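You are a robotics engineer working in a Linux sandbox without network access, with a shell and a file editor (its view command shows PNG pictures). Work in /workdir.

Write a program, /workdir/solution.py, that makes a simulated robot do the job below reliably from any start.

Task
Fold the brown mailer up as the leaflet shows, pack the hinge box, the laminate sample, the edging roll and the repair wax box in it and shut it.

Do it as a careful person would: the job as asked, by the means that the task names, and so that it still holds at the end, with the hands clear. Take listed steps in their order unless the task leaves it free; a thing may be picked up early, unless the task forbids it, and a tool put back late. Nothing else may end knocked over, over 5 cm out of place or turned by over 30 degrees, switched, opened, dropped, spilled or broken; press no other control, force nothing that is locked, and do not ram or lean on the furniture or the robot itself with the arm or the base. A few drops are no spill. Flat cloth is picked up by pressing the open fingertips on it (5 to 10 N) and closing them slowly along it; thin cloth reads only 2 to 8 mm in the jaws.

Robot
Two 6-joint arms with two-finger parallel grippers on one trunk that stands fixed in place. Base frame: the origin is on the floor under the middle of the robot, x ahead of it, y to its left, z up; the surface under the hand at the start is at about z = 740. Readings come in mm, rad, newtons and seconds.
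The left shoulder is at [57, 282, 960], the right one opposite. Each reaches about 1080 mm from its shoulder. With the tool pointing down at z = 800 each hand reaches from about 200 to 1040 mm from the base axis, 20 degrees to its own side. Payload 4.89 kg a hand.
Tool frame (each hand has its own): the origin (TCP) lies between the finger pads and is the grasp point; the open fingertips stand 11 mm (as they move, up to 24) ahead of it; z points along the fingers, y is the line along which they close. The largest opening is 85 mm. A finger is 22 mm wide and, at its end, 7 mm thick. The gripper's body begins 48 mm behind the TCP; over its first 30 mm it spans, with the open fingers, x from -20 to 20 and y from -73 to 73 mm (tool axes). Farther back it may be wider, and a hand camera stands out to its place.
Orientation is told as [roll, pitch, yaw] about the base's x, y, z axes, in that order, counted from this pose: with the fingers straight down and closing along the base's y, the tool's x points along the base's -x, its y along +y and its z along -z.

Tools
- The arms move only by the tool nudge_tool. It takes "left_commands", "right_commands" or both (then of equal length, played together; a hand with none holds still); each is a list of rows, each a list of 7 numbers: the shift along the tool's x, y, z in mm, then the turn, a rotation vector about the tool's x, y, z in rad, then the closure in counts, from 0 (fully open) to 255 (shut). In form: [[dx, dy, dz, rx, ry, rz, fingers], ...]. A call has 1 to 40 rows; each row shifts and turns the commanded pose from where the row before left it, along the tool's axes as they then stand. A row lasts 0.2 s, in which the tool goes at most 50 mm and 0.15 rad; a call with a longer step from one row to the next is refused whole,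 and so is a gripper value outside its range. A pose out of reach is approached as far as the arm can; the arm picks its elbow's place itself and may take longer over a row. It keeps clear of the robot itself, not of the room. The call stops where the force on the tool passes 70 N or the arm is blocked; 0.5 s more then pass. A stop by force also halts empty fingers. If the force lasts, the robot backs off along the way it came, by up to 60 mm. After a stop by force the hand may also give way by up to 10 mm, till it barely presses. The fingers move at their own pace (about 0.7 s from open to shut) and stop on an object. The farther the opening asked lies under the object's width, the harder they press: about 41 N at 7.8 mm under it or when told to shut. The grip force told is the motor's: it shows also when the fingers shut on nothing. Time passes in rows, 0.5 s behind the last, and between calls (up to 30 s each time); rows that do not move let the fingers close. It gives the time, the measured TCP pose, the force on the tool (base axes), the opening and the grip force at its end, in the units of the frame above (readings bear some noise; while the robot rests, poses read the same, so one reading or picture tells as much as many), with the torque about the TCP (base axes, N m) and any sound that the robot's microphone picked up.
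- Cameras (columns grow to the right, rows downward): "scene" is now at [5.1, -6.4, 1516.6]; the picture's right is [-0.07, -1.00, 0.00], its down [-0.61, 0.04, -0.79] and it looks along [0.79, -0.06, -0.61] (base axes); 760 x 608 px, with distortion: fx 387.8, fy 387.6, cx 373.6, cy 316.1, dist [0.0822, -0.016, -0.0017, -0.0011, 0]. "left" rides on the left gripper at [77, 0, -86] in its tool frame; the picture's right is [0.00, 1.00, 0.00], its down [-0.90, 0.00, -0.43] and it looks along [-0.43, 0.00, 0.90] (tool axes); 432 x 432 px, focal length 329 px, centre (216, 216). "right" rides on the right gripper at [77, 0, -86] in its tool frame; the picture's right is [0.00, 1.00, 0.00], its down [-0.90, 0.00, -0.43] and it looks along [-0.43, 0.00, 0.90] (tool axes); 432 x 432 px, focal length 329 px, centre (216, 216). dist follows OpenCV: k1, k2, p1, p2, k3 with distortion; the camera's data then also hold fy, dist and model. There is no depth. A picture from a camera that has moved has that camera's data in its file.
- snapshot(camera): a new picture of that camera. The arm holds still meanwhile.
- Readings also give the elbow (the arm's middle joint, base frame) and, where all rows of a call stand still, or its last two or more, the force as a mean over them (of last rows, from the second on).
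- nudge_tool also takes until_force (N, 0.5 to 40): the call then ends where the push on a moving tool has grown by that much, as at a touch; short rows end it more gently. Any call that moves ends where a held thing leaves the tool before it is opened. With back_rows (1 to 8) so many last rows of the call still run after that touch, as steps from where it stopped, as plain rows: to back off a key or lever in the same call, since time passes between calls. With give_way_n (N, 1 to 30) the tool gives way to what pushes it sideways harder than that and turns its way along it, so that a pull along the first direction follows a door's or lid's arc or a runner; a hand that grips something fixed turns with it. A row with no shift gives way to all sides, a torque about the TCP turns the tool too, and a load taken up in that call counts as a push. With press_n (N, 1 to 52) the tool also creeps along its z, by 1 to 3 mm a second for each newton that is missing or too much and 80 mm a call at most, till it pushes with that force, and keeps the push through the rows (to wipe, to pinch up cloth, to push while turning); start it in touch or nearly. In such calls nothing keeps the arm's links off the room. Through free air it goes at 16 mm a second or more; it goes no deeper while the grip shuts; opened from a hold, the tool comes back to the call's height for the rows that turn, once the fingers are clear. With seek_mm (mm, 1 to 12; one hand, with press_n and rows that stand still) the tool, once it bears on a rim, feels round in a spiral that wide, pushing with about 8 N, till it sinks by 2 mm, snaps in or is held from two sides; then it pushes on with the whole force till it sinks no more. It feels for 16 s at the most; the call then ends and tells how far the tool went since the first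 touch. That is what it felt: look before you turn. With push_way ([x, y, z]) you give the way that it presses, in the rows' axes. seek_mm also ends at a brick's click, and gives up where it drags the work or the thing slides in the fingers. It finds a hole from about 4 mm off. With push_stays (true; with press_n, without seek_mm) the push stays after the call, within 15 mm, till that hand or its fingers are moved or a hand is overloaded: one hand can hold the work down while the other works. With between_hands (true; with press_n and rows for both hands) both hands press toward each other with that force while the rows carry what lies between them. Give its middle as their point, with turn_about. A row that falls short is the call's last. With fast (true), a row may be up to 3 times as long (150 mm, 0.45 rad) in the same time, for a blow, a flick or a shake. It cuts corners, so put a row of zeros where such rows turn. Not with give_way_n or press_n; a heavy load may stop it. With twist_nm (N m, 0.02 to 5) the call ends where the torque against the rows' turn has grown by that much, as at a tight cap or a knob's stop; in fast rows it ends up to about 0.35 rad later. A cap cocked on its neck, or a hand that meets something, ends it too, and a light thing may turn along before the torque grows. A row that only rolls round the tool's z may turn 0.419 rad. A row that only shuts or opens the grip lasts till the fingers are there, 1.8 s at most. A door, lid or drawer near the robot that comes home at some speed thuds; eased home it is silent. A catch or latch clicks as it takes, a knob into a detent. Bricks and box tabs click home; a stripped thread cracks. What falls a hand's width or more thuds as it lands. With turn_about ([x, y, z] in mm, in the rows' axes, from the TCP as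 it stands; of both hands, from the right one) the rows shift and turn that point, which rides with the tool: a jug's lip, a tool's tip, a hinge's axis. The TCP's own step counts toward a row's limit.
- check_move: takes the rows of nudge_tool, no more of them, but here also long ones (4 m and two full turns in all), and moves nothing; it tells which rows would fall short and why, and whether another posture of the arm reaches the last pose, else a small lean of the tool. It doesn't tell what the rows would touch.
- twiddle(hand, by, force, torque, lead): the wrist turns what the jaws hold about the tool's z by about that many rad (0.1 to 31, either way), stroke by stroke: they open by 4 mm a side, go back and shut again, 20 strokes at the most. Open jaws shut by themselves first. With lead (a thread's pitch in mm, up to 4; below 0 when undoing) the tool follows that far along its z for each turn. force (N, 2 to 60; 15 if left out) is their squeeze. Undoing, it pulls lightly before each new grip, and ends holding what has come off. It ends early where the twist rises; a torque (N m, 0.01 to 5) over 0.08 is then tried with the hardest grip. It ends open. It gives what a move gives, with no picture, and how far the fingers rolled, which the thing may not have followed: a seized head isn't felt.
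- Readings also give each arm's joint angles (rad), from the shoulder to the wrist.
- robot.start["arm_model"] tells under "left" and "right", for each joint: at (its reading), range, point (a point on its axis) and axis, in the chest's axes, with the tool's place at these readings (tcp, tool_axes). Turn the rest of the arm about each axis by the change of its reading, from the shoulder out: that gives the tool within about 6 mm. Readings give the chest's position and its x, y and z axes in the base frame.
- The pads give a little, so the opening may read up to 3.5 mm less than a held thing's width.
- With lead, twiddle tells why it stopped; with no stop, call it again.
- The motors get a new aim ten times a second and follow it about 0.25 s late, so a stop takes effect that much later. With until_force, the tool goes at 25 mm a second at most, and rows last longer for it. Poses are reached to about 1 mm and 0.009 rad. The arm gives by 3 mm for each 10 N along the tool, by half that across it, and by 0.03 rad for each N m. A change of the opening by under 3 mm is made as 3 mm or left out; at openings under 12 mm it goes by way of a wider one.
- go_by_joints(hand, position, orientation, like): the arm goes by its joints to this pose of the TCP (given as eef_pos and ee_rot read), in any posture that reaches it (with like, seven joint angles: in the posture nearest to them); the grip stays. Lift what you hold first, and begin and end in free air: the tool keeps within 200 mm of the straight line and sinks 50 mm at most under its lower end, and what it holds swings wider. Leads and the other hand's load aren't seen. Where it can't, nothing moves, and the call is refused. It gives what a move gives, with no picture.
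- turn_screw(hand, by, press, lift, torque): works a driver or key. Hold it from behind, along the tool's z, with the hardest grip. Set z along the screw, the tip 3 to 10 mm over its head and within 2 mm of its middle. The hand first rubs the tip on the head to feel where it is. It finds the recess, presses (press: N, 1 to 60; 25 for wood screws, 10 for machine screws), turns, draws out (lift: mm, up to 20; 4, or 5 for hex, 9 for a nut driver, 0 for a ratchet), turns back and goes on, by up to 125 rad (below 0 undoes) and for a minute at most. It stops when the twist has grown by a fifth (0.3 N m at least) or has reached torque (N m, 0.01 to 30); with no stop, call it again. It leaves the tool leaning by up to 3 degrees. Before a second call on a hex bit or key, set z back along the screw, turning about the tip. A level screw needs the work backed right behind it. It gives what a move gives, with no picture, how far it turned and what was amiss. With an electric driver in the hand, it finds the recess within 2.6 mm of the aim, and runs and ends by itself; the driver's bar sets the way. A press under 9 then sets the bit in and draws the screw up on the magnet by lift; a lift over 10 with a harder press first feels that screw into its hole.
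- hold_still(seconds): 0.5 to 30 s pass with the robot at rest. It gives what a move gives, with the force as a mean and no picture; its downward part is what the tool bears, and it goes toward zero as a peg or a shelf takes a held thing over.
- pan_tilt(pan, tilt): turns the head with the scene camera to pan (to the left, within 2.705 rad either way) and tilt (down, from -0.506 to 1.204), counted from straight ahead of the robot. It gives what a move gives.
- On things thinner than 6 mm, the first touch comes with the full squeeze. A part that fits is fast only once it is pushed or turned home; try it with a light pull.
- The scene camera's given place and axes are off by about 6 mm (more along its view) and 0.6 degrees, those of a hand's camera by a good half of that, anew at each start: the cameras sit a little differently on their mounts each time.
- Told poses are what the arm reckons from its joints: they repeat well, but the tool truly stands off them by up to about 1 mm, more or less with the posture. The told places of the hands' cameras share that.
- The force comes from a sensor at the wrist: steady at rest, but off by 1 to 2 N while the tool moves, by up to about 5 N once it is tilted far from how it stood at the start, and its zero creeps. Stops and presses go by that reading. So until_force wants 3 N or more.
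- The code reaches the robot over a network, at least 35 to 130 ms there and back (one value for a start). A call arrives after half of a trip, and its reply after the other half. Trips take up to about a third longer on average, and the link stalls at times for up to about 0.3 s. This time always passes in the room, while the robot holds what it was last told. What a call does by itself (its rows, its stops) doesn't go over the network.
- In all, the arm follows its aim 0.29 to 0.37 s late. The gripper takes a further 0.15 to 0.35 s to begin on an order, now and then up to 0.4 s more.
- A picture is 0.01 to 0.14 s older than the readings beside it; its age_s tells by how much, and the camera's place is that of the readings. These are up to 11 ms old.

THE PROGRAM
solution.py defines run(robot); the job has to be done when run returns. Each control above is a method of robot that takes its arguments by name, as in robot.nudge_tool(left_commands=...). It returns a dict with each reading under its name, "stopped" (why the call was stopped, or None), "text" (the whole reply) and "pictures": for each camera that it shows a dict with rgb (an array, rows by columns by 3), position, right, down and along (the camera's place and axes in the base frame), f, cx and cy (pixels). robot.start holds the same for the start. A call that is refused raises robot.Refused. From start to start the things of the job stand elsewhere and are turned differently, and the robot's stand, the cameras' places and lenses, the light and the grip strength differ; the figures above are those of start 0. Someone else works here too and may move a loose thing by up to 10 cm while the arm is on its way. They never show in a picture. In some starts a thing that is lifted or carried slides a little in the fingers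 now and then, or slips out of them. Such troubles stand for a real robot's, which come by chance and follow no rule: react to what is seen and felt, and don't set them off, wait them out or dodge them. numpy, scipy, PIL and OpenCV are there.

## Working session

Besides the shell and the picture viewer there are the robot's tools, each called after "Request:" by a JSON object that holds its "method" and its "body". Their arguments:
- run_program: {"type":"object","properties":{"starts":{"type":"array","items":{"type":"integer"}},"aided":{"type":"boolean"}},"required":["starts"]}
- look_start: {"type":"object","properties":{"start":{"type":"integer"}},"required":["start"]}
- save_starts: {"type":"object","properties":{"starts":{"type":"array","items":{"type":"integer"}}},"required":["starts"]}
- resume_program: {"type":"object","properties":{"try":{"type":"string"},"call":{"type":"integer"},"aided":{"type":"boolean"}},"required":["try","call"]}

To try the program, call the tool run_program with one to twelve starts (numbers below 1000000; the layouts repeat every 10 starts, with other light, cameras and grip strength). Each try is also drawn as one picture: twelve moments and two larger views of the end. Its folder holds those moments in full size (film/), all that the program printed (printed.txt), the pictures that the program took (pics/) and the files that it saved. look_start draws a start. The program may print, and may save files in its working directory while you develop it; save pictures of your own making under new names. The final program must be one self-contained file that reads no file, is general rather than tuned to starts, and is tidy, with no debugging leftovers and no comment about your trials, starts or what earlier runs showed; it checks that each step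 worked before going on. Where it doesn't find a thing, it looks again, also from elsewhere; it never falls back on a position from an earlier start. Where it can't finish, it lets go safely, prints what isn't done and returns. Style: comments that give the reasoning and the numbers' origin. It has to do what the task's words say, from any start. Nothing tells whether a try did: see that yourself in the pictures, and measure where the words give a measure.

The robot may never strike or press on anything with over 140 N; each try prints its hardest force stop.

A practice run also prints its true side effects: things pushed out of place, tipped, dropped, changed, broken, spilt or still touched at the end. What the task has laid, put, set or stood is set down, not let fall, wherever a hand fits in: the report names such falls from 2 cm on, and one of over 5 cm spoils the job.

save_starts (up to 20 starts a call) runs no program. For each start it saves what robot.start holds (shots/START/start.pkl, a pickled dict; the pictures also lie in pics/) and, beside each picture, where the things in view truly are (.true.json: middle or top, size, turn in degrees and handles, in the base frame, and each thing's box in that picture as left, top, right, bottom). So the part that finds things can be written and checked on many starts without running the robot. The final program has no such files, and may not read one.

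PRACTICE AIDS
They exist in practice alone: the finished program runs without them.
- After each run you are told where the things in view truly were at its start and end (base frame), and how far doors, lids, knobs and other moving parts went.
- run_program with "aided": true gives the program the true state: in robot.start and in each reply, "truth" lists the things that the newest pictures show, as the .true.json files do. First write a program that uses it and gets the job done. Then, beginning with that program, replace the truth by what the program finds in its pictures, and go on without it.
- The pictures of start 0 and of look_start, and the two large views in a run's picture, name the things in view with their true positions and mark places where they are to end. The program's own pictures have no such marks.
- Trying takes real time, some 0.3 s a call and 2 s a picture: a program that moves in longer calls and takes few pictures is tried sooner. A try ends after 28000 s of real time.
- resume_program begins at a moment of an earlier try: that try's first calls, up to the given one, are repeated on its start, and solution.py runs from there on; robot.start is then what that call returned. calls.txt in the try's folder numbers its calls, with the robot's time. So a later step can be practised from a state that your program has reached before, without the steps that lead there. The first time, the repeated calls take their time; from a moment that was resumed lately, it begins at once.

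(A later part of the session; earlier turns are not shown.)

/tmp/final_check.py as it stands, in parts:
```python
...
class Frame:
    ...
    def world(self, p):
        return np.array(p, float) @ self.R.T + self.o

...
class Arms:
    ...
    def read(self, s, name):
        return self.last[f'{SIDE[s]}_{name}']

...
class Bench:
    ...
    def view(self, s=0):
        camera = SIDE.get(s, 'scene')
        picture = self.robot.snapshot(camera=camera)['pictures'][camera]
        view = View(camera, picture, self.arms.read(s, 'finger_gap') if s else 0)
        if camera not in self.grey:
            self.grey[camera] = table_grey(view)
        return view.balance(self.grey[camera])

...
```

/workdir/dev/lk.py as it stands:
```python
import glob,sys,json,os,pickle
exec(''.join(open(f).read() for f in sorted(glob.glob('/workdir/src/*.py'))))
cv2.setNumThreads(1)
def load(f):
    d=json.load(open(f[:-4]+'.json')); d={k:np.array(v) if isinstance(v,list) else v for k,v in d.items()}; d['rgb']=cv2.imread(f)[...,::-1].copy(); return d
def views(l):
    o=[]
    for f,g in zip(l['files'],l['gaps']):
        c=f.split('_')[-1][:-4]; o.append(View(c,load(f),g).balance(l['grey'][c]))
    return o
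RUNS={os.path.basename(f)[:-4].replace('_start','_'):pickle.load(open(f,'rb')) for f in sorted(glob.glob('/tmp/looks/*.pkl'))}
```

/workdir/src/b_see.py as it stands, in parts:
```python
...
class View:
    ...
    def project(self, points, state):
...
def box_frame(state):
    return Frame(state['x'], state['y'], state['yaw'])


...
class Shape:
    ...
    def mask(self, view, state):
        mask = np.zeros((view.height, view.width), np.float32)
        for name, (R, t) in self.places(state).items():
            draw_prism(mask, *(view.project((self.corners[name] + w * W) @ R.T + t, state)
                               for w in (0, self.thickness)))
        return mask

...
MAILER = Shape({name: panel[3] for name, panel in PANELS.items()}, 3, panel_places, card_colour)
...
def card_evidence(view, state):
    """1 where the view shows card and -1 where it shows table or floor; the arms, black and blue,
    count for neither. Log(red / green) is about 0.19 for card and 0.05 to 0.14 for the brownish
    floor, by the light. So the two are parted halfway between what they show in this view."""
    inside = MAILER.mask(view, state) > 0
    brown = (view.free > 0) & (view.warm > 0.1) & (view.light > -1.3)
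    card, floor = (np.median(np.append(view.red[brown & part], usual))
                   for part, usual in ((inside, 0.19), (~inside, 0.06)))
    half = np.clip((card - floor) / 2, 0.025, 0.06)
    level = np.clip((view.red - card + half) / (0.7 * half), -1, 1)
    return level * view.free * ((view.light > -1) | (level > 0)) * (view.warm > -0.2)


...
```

```bash
cd /workdir && cat src/a_geo.py final_run.py; python3 /tmp/b.py; ls runs | tail -15; ls runs/067_start73
```

```text
"""Folds a roll-end mailer from its flat blank, packs four things in it and shuts it.

The mailer is followed by fitting a model of its hinged panels to the outline in the pictures.
The blank is slid to the table's edge, where fingers can get under it, and folded in the leaflet's
order: long walls, ears, side walls, contents, wings, flap and lid. Each step is checked by sight,
by force or by the tabs' click before the next one begins.
"""
import contextlib
import itertools
import math
import re

import cv2
import numpy as np
from scipy.optimize import least_squares
from scipy.spatial import cKDTree
from scipy.spatial.transform import Rotation

# ---------------------------------------------------------------- geometry
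# Lengths are in mm, angles in degrees. A Frame has its origin on the table; the box's frame
# has u to the right, v from the front wall to the lid, and w up.

U, V, W = np.eye(3)
TABLE_Z = 740.0
TOOL_DOWN = np.diag([-1.0, 1.0, -1.0])


class Trouble(Exception):
    """A step did not work."""


def sind(a):
    return math.sin(math.radians(a))


def cosd(a):
    return math.cos(math.radians(a))


def wrap(a, period=360):
    return (a + period / 2) % period - period / 2


def norm(v):
    return float(np.linalg.norm(v))


def lin(x, xs, ys):
    return float(np.interp(x, xs, ys))


def rot(axis, angle):
    return cv2.Rodrigues(np.array(axis, float) * math.radians(angle))[0]


class Frame:
    def __init__(self, x, y, yaw):
        self.x, self.y, self.yaw = x, y, yaw
        self.o, self.R = np.array([x, y, TABLE_Z]), rot(W, yaw)

    def world(self, p):
        return np.array(p, float) @ self.R.T + self.o

    def local(self, p):
        return (np.array(p, float) - self.o) @ self.R

    def pose(self, p, R, point=(0, 0, 24.1)):
        """Tool pose that puts a point of the tool (by default the shut fingertips) at p."""
        R = self.R @ R
        return self.world(p) - R @ np.array(point, float), R


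# ---------------------------------------------------------------- the mailer
# Outlines of the flat blank, measured in rectified pictures. The card is 3 mm thick and each
# panel turns about a crease at half that height. Entries: parent, point on the crease, axis
# (a positive angle folds as the leaflet shows), outline.

def both_halves(half):
    return half + [(-u, v) for u, v in half[::-1]]


def make_panels():
    ear = [(100, 67.5), (159.7, 67.5), (159.7, 109.2), (135, 122.7), (100, 125.3)]
    inner = [(173.1, 61.5), (234, 58.5), (234, 46), (237, 45), (237, 23), (234, 22)]
    panels = {
        'base': (None, None, None, both_halves([(103.4, -64), (103.4, 64)])),
        'front': ('base', (0, -64), -U, both_halves(
            [(100, -64), (100, -127.3), (10, -127.3), (7, -120), (0.1, -117.3)])),
        'back': ('base', (0, 64), U, both_halves([(100, 64), (100, 127)])),
        'lid': ('back', (0, 127), U, both_halves([(92.2, 127), (92.2, 251.7)])),
        'flap': ('lid', (0, 251.7), U, both_halves(
            [(87.5, 251.7), (87.5, 288), (82, 302), (68, 308)])),
    }
    for s, side in SIDE.items():
        for name, parent, u, outline in (
                ('front ear', 'front', 100, [(a, -b) for a, b in ear]),
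                ('back ear', 'back', 100, ear),
                ('outer', 'base', 103.4,
                 [(103.4, -65.5), (166.3, -65.5), (166.3, 65.5), (103.4, 65.5)]),
                ('top', side + ' outer', 166.3,
                 [(166.3, -61.5), (173.1, -61.5), (173.1, 61.5), (166.3, 61.5)]),
                ('inner', side + ' top', 173.1,
                 [(a, -b) for a, b in inner] + inner[::-1]),
                ('wing', 'lid', 92.2,
                 [(92.2, 128), (110, 136), (131.5, 155.5), (146, 182), (146.2, 225.5),
                  (92.2, 244.4)])):
            panels[f'{side} {name}'] = (parent, (s * u, 0), -s * V, [(s * a, b) for a, b in outline])
    return panels


SIDE = {1: 'right', -1: 'left'}
PANELS = make_panels()


def run(robot):
    job = Job(robot)
    steps = job.steps()
    for done, (_, step) in enumerate(steps):
        try:
            step()
        except (Trouble, robot.Refused) as trouble:
            job.let_go()
            print(f'Stopped: {trouble}. Not done:', '; '.join(name for name, _ in steps[done:]))
            return
    print('The mailer is folded, packed and shut.')
('front', 'pos'): old 7403(064_57) 7513(067_57) med 11700 | new 7423(064_57) 7523(067_57) med 11711 
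('right back ear', 'pos'): old 30(064_50) 38(067_66) med 78 | new 29(064_50) 38(067_66) med 78 
('right back ear', 'neg'): old 1167(067_67) 1344(062_42) med 1629 | new 1157(067_67) 1368(062_42) med 1613 
('right front ear', 'pos'): old 0(062_40) 0(062_41) med 0 | new 0(062_40) 0(062_41) med 0 
('right front ear', 'neg'): old 1320(067_68) 1346(062_42) med 1629 | new 1320(067_68) 1374(062_42) med 1663 
('left back ear', 'pos'): old 62(064_50) 82(062_48) med 130 | new 63(064_50) 81(067_64) med 132 
('left back ear', 'neg'): old 1317(062_46) 1381(064_57) med 1584 | new 1300(064_57) 1332(067_57) med 1585 
('left front ear', 'pos'): old -1090(067_60) -2(062_45) med 0 | new -1(062_45) -1(064_54) med 0 
('left front ear', 'neg'): old 2013(064_55) 2078(067_57) med 2282 | new 0(067_60) 1235(064_55) med 2265 
('back', 'pos'): old 916(064_51) 1008(064_50) med 1222 | new 915(064_51) 1010(064_50) med 1212 
('right wing', 'pos'): old 186(067_64) 213(067_66) med 328 | new 195(067_64) 216(067_66) med 332 
('right wing', 'neg'): old 66(064_50) 113(064_51) med 177 | new 111(064_50) 120(062_48) med 167 
('left wing', 'pos'): old 175(067_64) 193(064_51) med 288 | new 182(067_64) 193(064_51) med 291 
('left wing', 'neg'): old 1802(062_47) 1956(064_50) med 2573 | new 1091(062_47) 1706(064_50) med 2412 
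('lid', 'pos'): old 2271(064_53) 2273(064_52) med 2751 | new 2278(064_52) 2378(064_53) med 2884 
064_start59
064_start63
065_start57
066_start57
067_start57
067_start60
067_start61
067_start62
067_start64
067_start65
067_start66
067_start67
067_start68
067_start69
067_start73
calls.txt
film
film.png
pics
printed.txt
solution.py
```

```bash
cd /workdir && cat > /tmp/c.py <<'E'
exec(open('/workdir/dev/lk.py').read())
L=RUNS['067_60']
k='left front ear'
i=[i for i,l in enumerate(L) if list(l['angles'] or {})==[k]][0]
rows=[]
for l,st in ((L[i-1],L[i-1]['after']),(L[i],{**L[i]['state']})):
    vs=views(l); r=[]
    for v in vs:
        im=v.picture['rgb'][...,::-1].copy()
        ev=card_evidence(v,{**st,k:90})
        e=np.dstack([np.clip(-ev,0,1)*255,np.clip(ev,0,1)*255,0*ev]).astype(np.uint8)
        for a in (-44,90):
            m=MAILER.mask(v,{**st,k:a}).astype(np.uint8)
            c,_=cv2.findContours(m,cv2.RETR_LIST,cv2.CHAIN_APPROX_NONE)
            cv2.drawContours(e,c,-1,(0,0,255) if a<0 else (255,255,255),1)
        if v.camera=='scene':
            p=v.project(box_frame(st).world((0,0,30)),st).astype(int)
            cr=lambda x:cv2.resize(x[p[1]-108:p[1]+108,p[0]-108:p[0]+108],(432,432))
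            im,e=cr(im),cr(e)
        r+= [im,e]
    rows.append(np.hstack(r))
cv2.imwrite('/tmp/c.png',np.vstack(rows))
E
python3 /tmp/c.py
```

```text
(no output)
```

View /tmp/c.png

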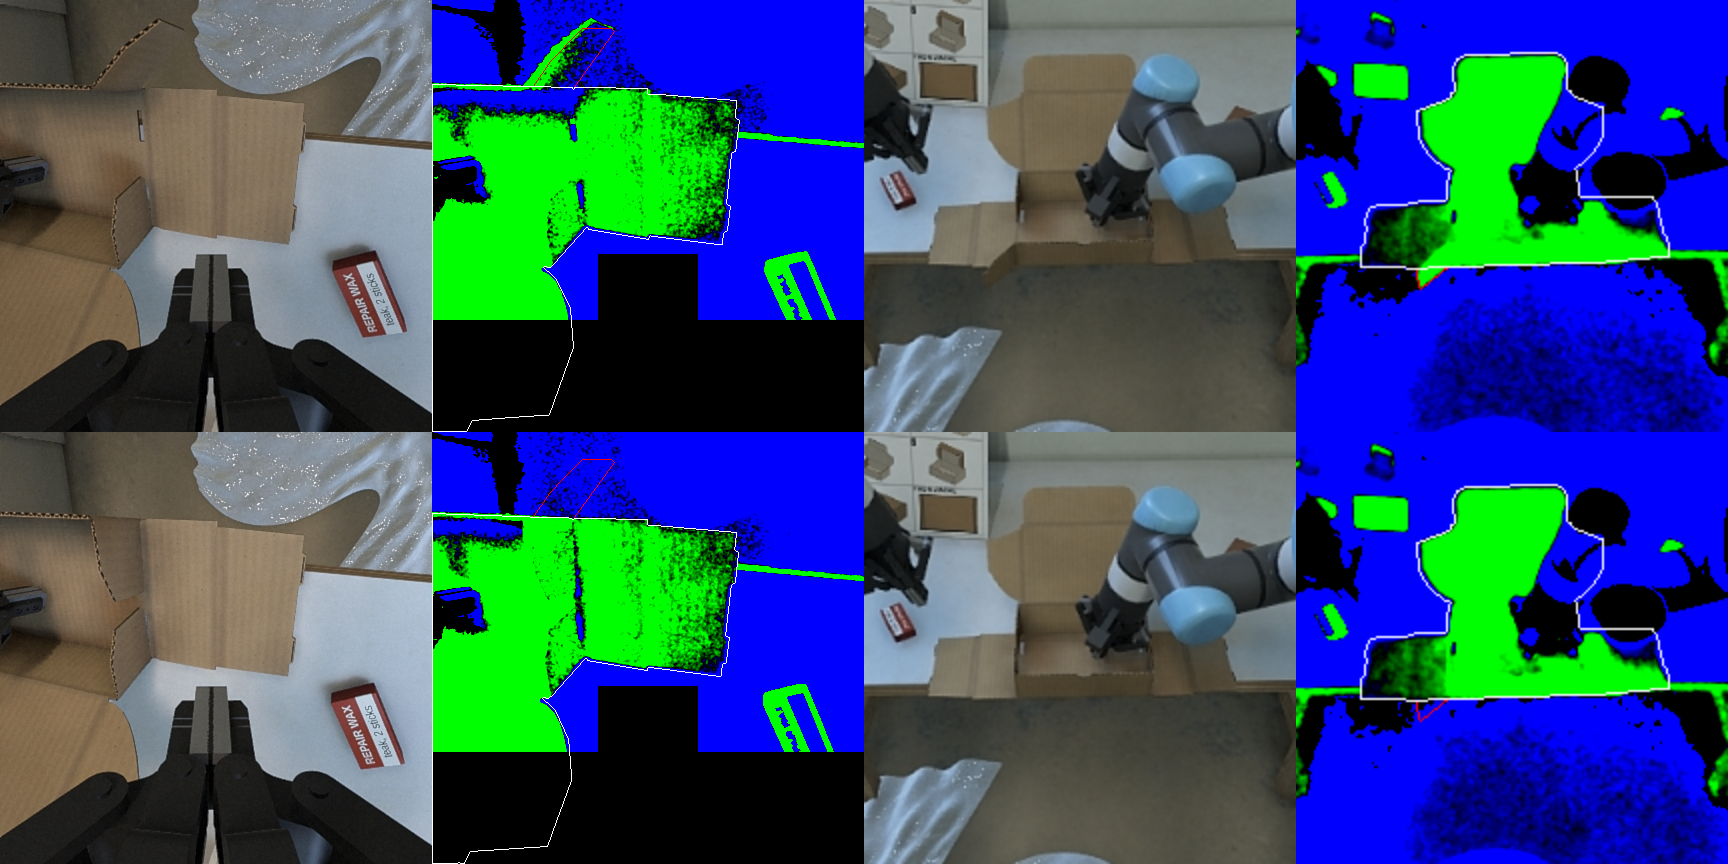

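View /workdir/runs/067_start73/film.png

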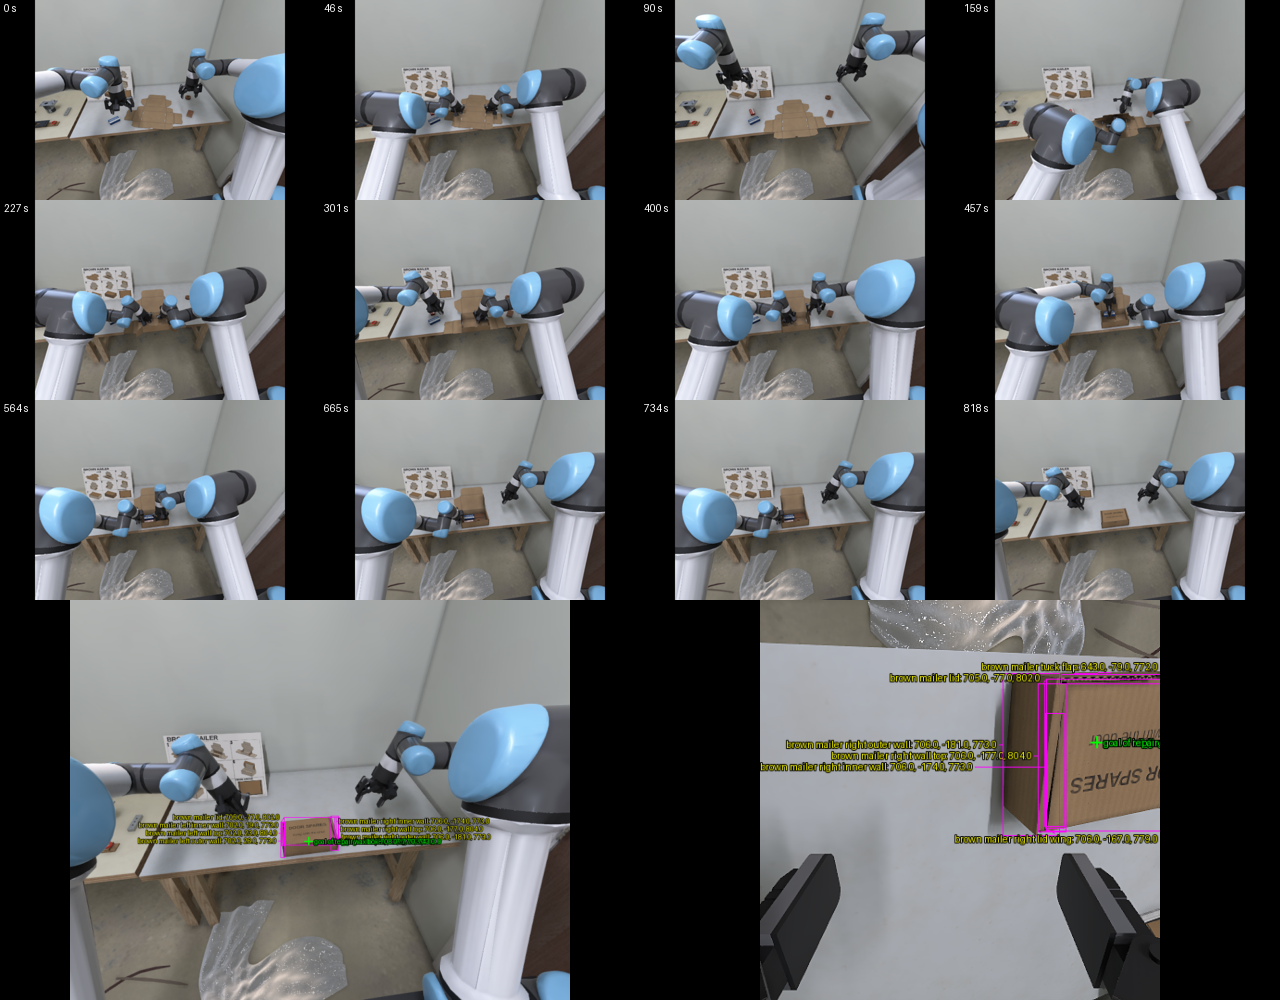

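```bash
cd /workdir && python3 - <<'E'
p='src/b_see.py'; s=open(p).read()
s=s.replace("""    level = np.clip((view.red - card + half) / (0.7 * half), -1, 1)
    return""","""    # Card in shade can pass for floor, so brown counts less against card than the grey table does.
    level = np.clip((view.red - card + half) / (0.7 * half), np.where(brown, -0.3, -1), 1)
    return""")
open(p,'w').write(s)
E
time python3 /tmp/b.py; cat dev/replay.py | head -80
```

```text
('front', 'pos'): old 7403(064_57) 7513(067_57) med 11700 | new 3648(064_57) 3693(067_57) med 7905 
('right back ear', 'pos'): old 30(064_50) 38(067_66) med 78 | new 16(067_60) 17(067_57) med 67 
('right back ear', 'neg'): old 1167(067_67) 1344(062_42) med 1629 | new 1189(067_67) 1407(062_42) med 1645 
('right front ear', 'pos'): old 0(062_40) 0(062_41) med 0 | new 0(062_40) 0(062_41) med 0 
('right front ear', 'neg'): old 1320(067_68) 1346(062_42) med 1629 | new 1370(067_68) 1419(062_42) med 1716 
('left back ear', 'pos'): old 62(064_50) 82(062_48) med 130 | new 63(064_50) 76(067_64) med 116 
('left back ear', 'neg'): old 1317(062_46) 1381(064_57) med 1584 | new 1370(064_57) 1383(067_57) med 1661 
('left front ear', 'pos'): old -1090(067_60) -2(062_45) med 0 | new -1(062_45) -1(064_54) med 0 
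('left front ear', 'neg'): old 2013(064_55) 2078(067_57) med 2282 | new 351(067_60) 1326(064_55) med 2273 
('back', 'pos'): old 916(064_51) 1008(064_50) med 1222 | new 791(067_57) 803(064_57) med 1112 
('right wing', 'pos'): old 186(067_64) 213(067_66) med 328 | new 63(067_57) 177(067_64) med 297 
('right wing', 'neg'): old 66(064_50) 113(064_51) med 177 | new 122(064_50) 130(064_51) med 188 
('left wing', 'pos'): old 175(067_64) 193(064_51) med 288 | new 110(067_57) 175(067_64) med 278 
('left wing', 'neg'): old 1802(062_47) 1956(064_50) med 2573 | new 1120(062_47) 1736(064_50) med 2456 
('lid', 'pos'): old 2271(064_53) 2273(064_52) med 2751 | new 956(067_57) 1636(064_58) med 2298 
"""replays the saved pictures of final runs; dumps every look as (pictures, gaps, state, angles, result) to /tmp/looks"""
import glob,sys,json,os,pickle
from multiprocessing import Pool
exec(''.join(open(f).read() for f in sorted(glob.glob('/workdir/src/*.py'))))
cv2.setNumThreads(1)
def load(f):
    d=json.load(open(f[:-4]+'.json')); d={k:np.array(v) if isinstance(v,list) else v for k,v in d.items()}; d['rgb']=cv2.imread(f)[...,::-1].copy(); return d
class End(Exception): pass
class Fake:
    Refused=KeyError
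    def __init__(s,run):
        s.files=[f for f in sorted(glob.glob(f'{run}/pics/*.png')) if not os.path.basename(f).startswith('000')]
        s.seq=''.join(f.split('_')[-1][0].upper() for f in s.files); s.i=0
        s.P={h:(np.array([600,y,1000.]),TOOL_DOWN) for h,y in(('left',280),('right',-280))}; s.g={h:85.2 for h in s.P}; s.start=s.reply()
    def reply(s):
        r={'text':'click click','stopped':None}
        for h,(p,R) in s.P.items(): r.update({h+'_eef_pos':p,h+'_ee_rot':Rotation.from_matrix(R@TOOL_DOWN.T).as_euler('xyz'),h+'_finger_gap':s.g[h],h+'_wrist_force':[0,0,10.],h+'_grip_force':20})
        return r
    def hold_still(s,**k): return s.reply()
    pan_tilt=hold_still
    def nudge_tool(s,**k):
        for h in s.P:
            for row in k.get(h+'_commands',[]):
                p,R=s.P[h]; s.P[h]=p+R@row[:3],R@Rotation.from_rotvec(row[3:6]).as_matrix(); s.g[h]=85.2*(1-row[6]/255)
        return s.reply()
    def snapshot(s,camera):
        if s.i>=len(s.seq) or s.seq[s.i]!=camera[0].upper(): raise End(f'{s.i} {camera}')
        s.i+=1; p=load(s.files[s.i-1]); p['file']=s.files[s.i-1]; return {'pictures':{camera:p}}
def one(run):
    r=Fake(run); j=Job(r); out=[]; log=[]; look=j.look; step=['']
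    def lk(eyes,angles=None):
        before=dict(j.state); gaps=[j.arms.read(s,'finger_gap') if s else 0 for s in eyes]
        v=look(eyes,angles); out.append(dict(step=step[0],files=[x.picture['file'] for x in v],gaps=gaps,grey=dict(j.grey),table=j.table,state=before,angles=angles,after=dict(j.state))); return v
    j.look=lk
    try:
        j.survey(); r.i=r.seq.index('SRLRLRLRLSRLSRSRS',3) if 'SRLRLRLRLSRLSRSRS' in r.seq[3:] else 0
        j.locate_blank(); j.calibrate(); scene=j.locate_blank()[0]; j.state=fit(MAILER,[scene],j.state,camera_spread('scene',4,0.4),(4,2,2))[0]
        for n,f in j.steps()[2:]:
            if n.startswith('pack'):
                m=re.search('RSRSLSLS(.S){3,4}$',r.seq)
                if not m: break
                r.i=m.start(); continue
            step[0]=n; f()
    except (End,Trouble) as e: log.append(f'{step[0]}: {e!r}')
    pickle.dump(out,open(f'/tmp/looks/{os.path.basename(run)}.pkl','wb')); return run[-11:],len(out),log
if __name__=='__main__':
    os.makedirs('/tmp/looks',exist_ok=True)
    for x in Pool().imap(one,sorted(sum((glob.glob(f'/workdir/runs/{a}') for a in sys.argv[1:]),[]))):
        if x[2] or x[1]<20: print(x)
real	1m15.570s
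user	2m18.617s
sys	0m0.505s
```

```bash
cd /workdir && python3 - <<'E'
p='src/b_see.py'; s=open(p).read()
s=s.replace("""    # Card in shade can pass for floor, so brown counts less against card than the grey table does.
    level = np.clip((view.red - card + half) / (0.7 * half), np.where(brown, -0.3, -1), 1)
""","""    # The nearer the two colours, the more of the shaded card passes for floor: it then counts less.
    level = np.clip((view.red - card + half) / (0.7 * half), np.where(brown, -half / 0.07, -1), 1)
""")
open(p,'w').write(s)
E
time python3 /tmp/b.py
```

```text
('front', 'pos'): old 7403(064_57) 7513(067_57) med 11700 | new 6717(064_57) 6808(067_57) med 10896 
('right back ear', 'pos'): old 30(064_50) 38(067_66) med 78 | new 28(064_50) 36(067_66) med 75 
('right back ear', 'neg'): old 1167(067_67) 1344(062_42) med 1629 | new 1163(067_67) 1375(062_42) med 1619 
('right front ear', 'pos'): old 0(062_40) 0(062_41) med 0 | new 0(062_40) 0(062_41) med 0 
('right front ear', 'neg'): old 1320(067_68) 1346(062_42) med 1629 | new 1326(067_68) 1380(062_42) med 1674 
('left back ear', 'pos'): old 62(064_50) 82(062_48) med 130 | new 63(064_50) 80(067_64) med 129 
('left back ear', 'neg'): old 1317(062_46) 1381(064_57) med 1584 | new 1316(064_57) 1344(067_57) med 1599 
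('left front ear', 'pos'): old -1090(067_60) -2(062_45) med 0 | new -1(062_45) -1(064_54) med 0 
('left front ear', 'neg'): old 2013(064_55) 2078(067_57) med 2282 | new 169(067_60) 1261(064_55) med 2266 
('back', 'pos'): old 916(064_51) 1008(064_50) med 1222 | new 901(064_51) 1000(064_50) med 1177 
('right wing', 'pos'): old 186(067_64) 213(067_66) med 328 | new 190(067_64) 213(067_66) med 327 
('right wing', 'neg'): old 66(064_50) 113(064_51) med 177 | new 113(064_50) 122(062_48) med 171 
('left wing', 'pos'): old 175(067_64) 193(064_51) med 288 | new 181(067_64) 193(064_51) med 279 
('left wing', 'neg'): old 1802(062_47) 1956(064_50) med 2573 | new 1098(062_47) 1713(064_50) med 2422 
('lid', 'pos'): old 2271(064_53) 2273(064_52) med 2751 | new 2257(064_53) 2268(064_52) med 2776 
real	1m20.146s
user	2m26.709s
sys	0m0.733s
```

```bash
cd /workdir && cat src/c_find.py src/d_arms.py
```

```text
def find_table(view, state):
    """x of the table's front edge and y of its middle. The grey top ends in brown at its front
    (a wooden edge) and at its left (the side of the next table)."""
    xs, ys = np.arange(450, 760, 2.0), np.arange(-450, 450, 10.0)
    edge = grey_end(view, state, grid(xs[::-1], ys).swapaxes(0, 1))[0]
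    xs, ys = np.arange(edge + 40, edge + 300, 10.0), np.arange(350, 800, 2.0)
    return edge, grey_end(view, state, grid(xs, ys))[1] - TABLE_SIZE[1] / 2


def grey_end(view, state, lines):
    """The place at which most of these parallel lines on the table pass from grey to brown."""
    pixels = view.project(lines, state)
    brown = np.clip(sample(view.warm, pixels) / 0.25, 0, 1)
    rise = cv2.filter2D(brown, -1, np.float32([[-1] * 8 + [0] + [2] * 4]) / 8, anchor=(8, 0))
    rise[cv2.erode(sample(view.free, pixels), np.ones((1, 17))) < 0.99] = 0
    step = int(np.argmax(np.maximum(rise, 0).sum(0)[8:-6])) + 8
    slope = np.maximum(np.diff(brown[rise[:, step] > 0.3, step - 5:step + 6].sum(0)), 0) ** 2
    if slope.sum() < 1:
        raise Trouble('the edge of the table is not in sight')
    near = lines[0, step - 5:step + 6]
    return slope @ (near[1:] + near[:-1]) / 2 / slope.sum()


def on_table(points, table, margin=0):
    x, y = points[..., 0] - table[0], points[..., 1] - table[1]
    return (x > margin) & (x < TABLE_SIZE[0] - margin) & (abs(y) < TABLE_SIZE[1] / 2 - margin)


def find_blank(view, state, table):
    """Pose of the flat blank and how well it matches (1 at best): a map of the table is searched
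    for card inside its outline and none in a band around it, at every turn."""
    cell, half = 4, 85
    xs, ys = (np.arange(a, b, cell) for a, b in ((table[0] - 400, table[0] + 1000),
                                                 (table[1] - 800, table[1] + 800)))
    points = grid(xs, ys)
    pixels = view.project(points, state)
    card = np.float32((2 * sample(card_colour(view), pixels) - 1) * on_table(points, table))
    best = (-1, 0, 0, 0)
    for yaw in range(-180, 180, 4):
        inside = np.zeros((2 * half + 1,) * 2, np.float32)
        for corners in MAILER.corners.values():
            cells = (corners @ rot(W, yaw).T)[:, 1::-1] / cell + half
            cv2.fillPoly(inside, [np.round(cells).astype(np.int32)], 1)
        pattern = 2 * inside - cv2.dilate(inside, np.ones((11, 11)))
        _, top, _, (j, i) = cv2.minMaxLoc(cv2.matchTemplate(card, pattern, cv2.TM_CCORR))
        best = max(best, (top / np.abs(pattern).sum(), xs[i + half], ys[j + half], yaw))
    return dict(zip(('x', 'y', 'yaw'), map(float, best[1:]))), best[0]


# The things to pack: colour and size (length, width, height), measured in the pictures.
ITEMS = {'hinge box': ('blue', (80, 45, 18)), 'repair wax box': ('red', (70, 35, 17)),
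         'laminate sample': ('brown', (70, 45, 18)), 'edging roll': ('brown', (54, 54, 19))}
WAX, ROLL = 'repair wax box', 'edging roll'


class Item:
    def __init__(self, name, size, x, y, yaw, misfit=0.0):
        self.name, self.size, self.misfit = name, size, misfit
        self.frame, self.xy = Frame(x, y, yaw), np.array([x, y])
        self.round = size[0] == size[1]

    def distance(self, points):
        """From points to the item, as seen from above."""
        p = abs(self.frame.local(points)[..., :2])
        if self.round:
            return np.linalg.norm(p, axis=-1) - self.size[0] / 2
        return np.linalg.norm(np.maximum(p - np.array(self.size[:2]) / 2, 0), axis=-1)

    def footprint(self):
        a, b = self.size[0] / 2, self.size[1] / 2
        if self.round:
            return self.frame.world([(a * cosd(t), a * sind(t), 0) for t in range(0, 360, 15)])
        return self.frame.world([(a, b, 0), (-a, b, 0), (-a, -b, 0), (a, -b, 0)])


def colour_masks(view, colour):
    """Pixels that are surely of a colour, and one or two masks of those that are faintly so.
    Log(red / green) is 0.43 of the warmth for card, in light or shade, 0.57 of it for the two
    brown things (up to 0.85 under a sheen, which also pales them), and more for red."""
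    def over(strength, level):
        usable = (view.free > 0) * (view.light > -2.1)
        return np.uint8(cv2.GaussianBlur(strength * usable, (0, 0), 0.7) > level)

    if colour == 'blue':
        return over(-view.warm, 0.5), [over(-view.warm, 0.2)]
    if colour == 'red':
        red = (view.red - 0.6 * view.warm) * (view.warm > 0)
        return over(red, 0.2), [over(red, 0.075)]
    rusty = view.red * (cv2.GaussianBlur(view.red - 0.45 * view.warm, (0, 0), 0.8) > 0.03)
    matt, glossy = (rusty * (view.red < k * view.warm + 0.03) for k in (0.7, 0.85))
    return over(matt, 0.275), [over(matt, 0.235), over(glossy, 0.17)]


def on_plane(view, state, pixel, z):
    """The point at height z that a pixel shows, found by Newton's method for any lens."""
    eye, axes = view.place(state)
    c = view.picture
    ray = axes @ ((pixel[0] - c['cx']) / c['f'], (pixel[1] - c['cy']) / c['f'], 1)
    point = eye + ray * (z - eye[2]) / min(ray[2], -0.05)
    for _ in range(3):
        at, dx, dy = view.project([point, point + U, point + V], state)
        point[:2] += np.linalg.lstsq(np.stack([dx - at, dy - at], 1), pixel - at, rcond=None)[0]
    return point


def fit_item(view, state, name, size, hull, middle, floor):
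    """Lays a block of this size so that it reaches as far as the hull in 24 directions."""
    ways = np.array([(cosd(a), sind(a)) for a in range(0, 360, 15)]).T
    seen = (hull @ ways).max(0) + 0.5
    scale = norm(middle - view.place(state)[0]) / view.picture['f']

    low = size[2] if name == 'laminate sample' and size[2] < 20 else 0    # its sides are plywood

    def misses(p):
        foot = Item(name, size, *p[:3]).footprint() + floor * W
        corners = np.vstack([foot + low * W, foot + size[2] * W])
        reach = (view.project(corners, state) @ ways).max(0)
        return np.append((reach + p[3] - seen) * scale, p[3] * 2)

    yaw = min(range(0, 180, 15), key=lambda a: norm(misses((*middle[:2], a, 0))))
    best = least_squares(misses, (*middle[:2], yaw, 0), loss='soft_l1', max_nfev=25)
    return Item(name, size, *best.x[:3], misfit=float(np.sqrt(np.mean(best.fun ** 2))))


def patches(view, state, name, allowed, floor):
    """Hull and middle of each patch of the item's colour and about its size at an allowed place."""
    colour, size = ITEMS[name]
    sure, masks = colour_masks(view, colour)
    for faint in masks:
        count, labels, stats, centres = cv2.connectedComponentsWithStats(faint)
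        areas = stats[:, cv2.CC_STAT_AREA]
        for k in np.flatnonzero(np.bincount(labels[sure > 0], minlength=count) > 12):
            middle = on_plane(view, state, centres[k], TABLE_Z + floor + size[2] / 2)
            scale = norm(middle - view.place(state)[0]) / view.picture['f']
            if not (350 < areas[k] * scale ** 2 < 7000 and allowed(middle)):
                continue
            patch = labels == k
            if colour != 'brown':
                # A white band 18 mm wide parts a thin coloured line from the rest of a box's top.
                apart = cv2.distanceTransform(np.uint8(~patch), cv2.DIST_L2, 3) * scale
                patch = (apart < 24) & (faint > 0) & (areas[labels] > 5)
            yield cv2.convexHull(cv2.findNonZero(np.uint8(patch)))[:, 0], middle


def find_item(view, state, name, allowed, floor=0.0, sizes=None):
    """The best match for the item in a view, or None."""
    found = [fit_item(view, state, name, size, hull, middle, floor)
             for hull, middle in patches(view, state, name, allowed, floor)
             for size in sizes or [ITEMS[name][1]]]
    return min(found, key=lambda item: item.misfit, default=None)


# ---------------------------------------------------------------- moving
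# A hand is named by its side s: +1 right, -1 left. A waypoint is (position, rotation) of the
# TCP in the room, with the opening as a third entry where it changes.

FULL_GAP = 85.2


def ori(camera=-90, lean=0, toward=0):
    """Fingers down with the camera on the side `camera` (an azimuth, from u to v), and then the
    wrist leant toward the azimuth `toward`."""
    x = np.array([cosd(camera), sind(camera), 0])
    return rot((-sind(toward), cosd(toward), 0), lean) @ np.stack([x, np.cross(-W, x), -W], 1)


def az(s, azimuth):
    """An azimuth given for the right hand, mirrored for the left."""
    return azimuth if s > 0 else 180 - azimuth


def tips(gap, y=0.0):
    """The fingertips in the tool frame: they swing on 56.8 mm links, from 11 to 24 mm ahead."""
    return 0, y, math.sqrt(56.8 ** 2 - (gap / 2 - 5.4) ** 2) - 32.4


def standoff(normal, R):
    """From the middle of the card to the middle of the shut 22 x 14 mm fingertips touching it."""
    return 1.5 + 11 * abs(normal @ R[:, 0]) + 7 * abs(normal @ R[:, 1])


def split(R):
    """A rotation as lean and twist. Blending these never winds the wrist the long way round."""
    axis = np.cross(W, -R[:, 2])
    lean = axis / max(norm(axis), 1e-9) * math.atan2(norm(axis), -R[2, 2])
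    twist = Rotation.from_rotvec(-lean).as_matrix() @ R @ TOOL_DOWN.T
    return np.array([lean[0], lean[1], math.atan2(twist[1, 0], twist[0, 0])])


def join(a):
    return (Rotation.from_rotvec([a[0], a[1], 0])
            * Rotation.from_rotvec([0, 0, a[2]])).as_matrix() @ TOOL_DOWN


def rows_needed(a, b, step):
    """Rows between two waypoints, at most `step` mm and 0.12 rad each (0.15 is allowed)."""
    return max(1, math.ceil(max(norm(b[0] - a[0]) / step,
                                norm(split(b[1]) - split(a[1])) / 0.1217) - 1e-6))


def blend(a, b, n):
    sa, sb = split(a[1]), split(b[1])
    return [(a[0] + (b[0] - a[0]) * t, join(sa + (sb - sa) * t), a[2] + (b[2] - a[2]) * t)
            for t in np.arange(1, n + 1) / n]


def as_rows(start, way):
    rows, (p, R) = [], start[:2]
    for q, Q, gap in way:
        turn = Rotation.from_matrix(R.T @ Q).as_rotvec()
        closure = round(min(max(255 * (1 - gap / FULL_GAP), 0), 255))
        rows.append([*map(float, R.T @ (q - p)), *map(float, turn), int(closure)])
        p, R = q, Q
    return rows


class Slipped(Trouble):
    """The thing being carried has left the fingers."""


class Arms:
    def __init__(self, robot):
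        self.robot, self.last = robot, robot.start
        self.aim = {s: (*self.pose(s), self.read(s, 'finger_gap')) for s in SIDE}
        self.clicks, self.carrying = 0, None

    def read(self, s, name):
        return self.last[f'{SIDE[s]}_{name}']

    def pose(self, s):
        R = Rotation.from_euler('xyz', self.read(s, 'ee_rot')).as_matrix() @ TOOL_DOWN
        return np.array(self.read(s, 'eef_pos'), float), R

    def force(self, s):
        return np.array(self.read(s, 'wrist_force'))

    def height(self, s):
        """Of the shut fingertips over the table."""
        p, R = self.pose(s)
        return (p + R @ tips(0))[2] - TABLE_Z

    def shifted(self, s, shift):
        return self.aim[s][0] + shift, self.aim[s][1]

    def wait(self, seconds):
        self.last = self.robot.hold_still(seconds=seconds)

    def reaches(self, s, *way):
        poses = [self.aim[s]] + [(p, R, self.aim[s][2]) for p, R in way]
        dense = [w for a, b in zip(poses, poses[1:]) for w in blend(a, b, 6)]
        reply = self.robot.check_move(**{SIDE[s] + '_commands': as_rows(self.aim[s], dense)})
        return not falls_short(reply['text'])

    def play(self, ways, **options):
        rows = {SIDE[s] + '_commands': as_rows(self.aim[s], way) for s, way in ways.items()}
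        self.last = self.robot.nudge_tool(**rows, **options)
        self.clicks += self.last['text'].count('click')
        self.aim.update({s: way[-1] for s, way in ways.items()})
        stopped = self.last['stopped']
        if not stopped:
            if falls_short(self.last['text']):
                self.aim.update({s: (*self.pose(s), self.aim[s][2]) for s in ways})
                raise Trouble('a pose is out of reach')
            return None
        # After a stop both hands' commands count from where they are, so a hand that was
        # holding the mailer down has to be told to press again.
        row = re.search(r'row (\d+)', stopped)
        row = min(int(row.group(1)) if row else 1, *map(len, ways.values())) - 1
        idle = {s: aim for s, aim in self.aim.items() if s not in ways}
        self.aim = {s: (*self.pose(s), (ways[s][row] if s in ways else idle[s])[2]) for s in SIDE}
        for s, aim in idle.items():
            if 2 < norm(aim[0] - self.aim[s][0]) < 40:
                self.play({s: blend(self.aim[s], aim, 3)})
        return row, stopped

    def both(self, ways, step=45, rest=0, touch=None):
        """Takes each hand through its waypoints, in step with the other. With `touch` (N) the
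        move ends at such a push; returns whether it did."""
        dense, now = {s: [] for s in ways}, {s: self.aim[s] for s in ways}
        for i in range(max(map(len, ways.values()))):
            goal = {s: (*way[min(i, len(way) - 1)], now[s][2])[:3] for s, way in ways.items()}
            n = max(rows_needed(now[s], goal[s], step) for s in ways)
            for s in ways:
                dense[s] += blend(now[s], goal[s], n)
            now = goal
        dense = {s: way + way[-1:] * rest for s, way in dense.items()}
        jolts = 0
        while any(dense.values()):
            stop = self.play({s: way[:40] for s, way in dense.items()},
                             **({'until_force': touch} if touch else {}))
            if self.carrying and self.read(self.carrying, 'grip_force') < 5:
                self.carrying = None
                raise Slipped('a thing slipped out of the fingers')
            if not stop:
                dense = {s: way[40:] for s, way in dense.items()}
                continue
            jolt = any(f'{SIDE[s]} hand' in stop[1] for s in SIDE if s not in ways)
            jolts += jolt
            if 'left the tool' in stop[1] or (jolt and jolts < 3):
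                # Card sliding out from between the fingers, or jolting the hand that holds the
                # mailer down, is part of folding: carry on.
                n = max(rows_needed(self.aim[s], way[stop[0]], step) for s, way in dense.items())
                dense = {s: blend(self.aim[s], way[stop[0]], n) + way[stop[0] + 1:]
                         for s, way in dense.items()}
            elif touch:
                return True
            else:
                raise Trouble('the arm was stopped: ' + stop[1])
        return False

    def move(self, s, *way, gap=None, **options):
        """One hand through its waypoints; `gap` sets its opening from the first row on."""
        if gap is not None:
            self.aim[s] = (*self.aim[s][:2], gap)
        return self.both({s: list(way) or [self.aim[s]]}, **options)

    def lift(self, s, height):
        """Eases off whatever the hand presses on, then goes straight up."""
        p, R = self.pose(s)[0], self.aim[s][1]
        self.move(s, (p + 5 * W, R), step=8)
        self.move(s, (p + height * W, R), step=40)


def falls_short(text):
    return 'out of reach' in text or 'short' in text
```

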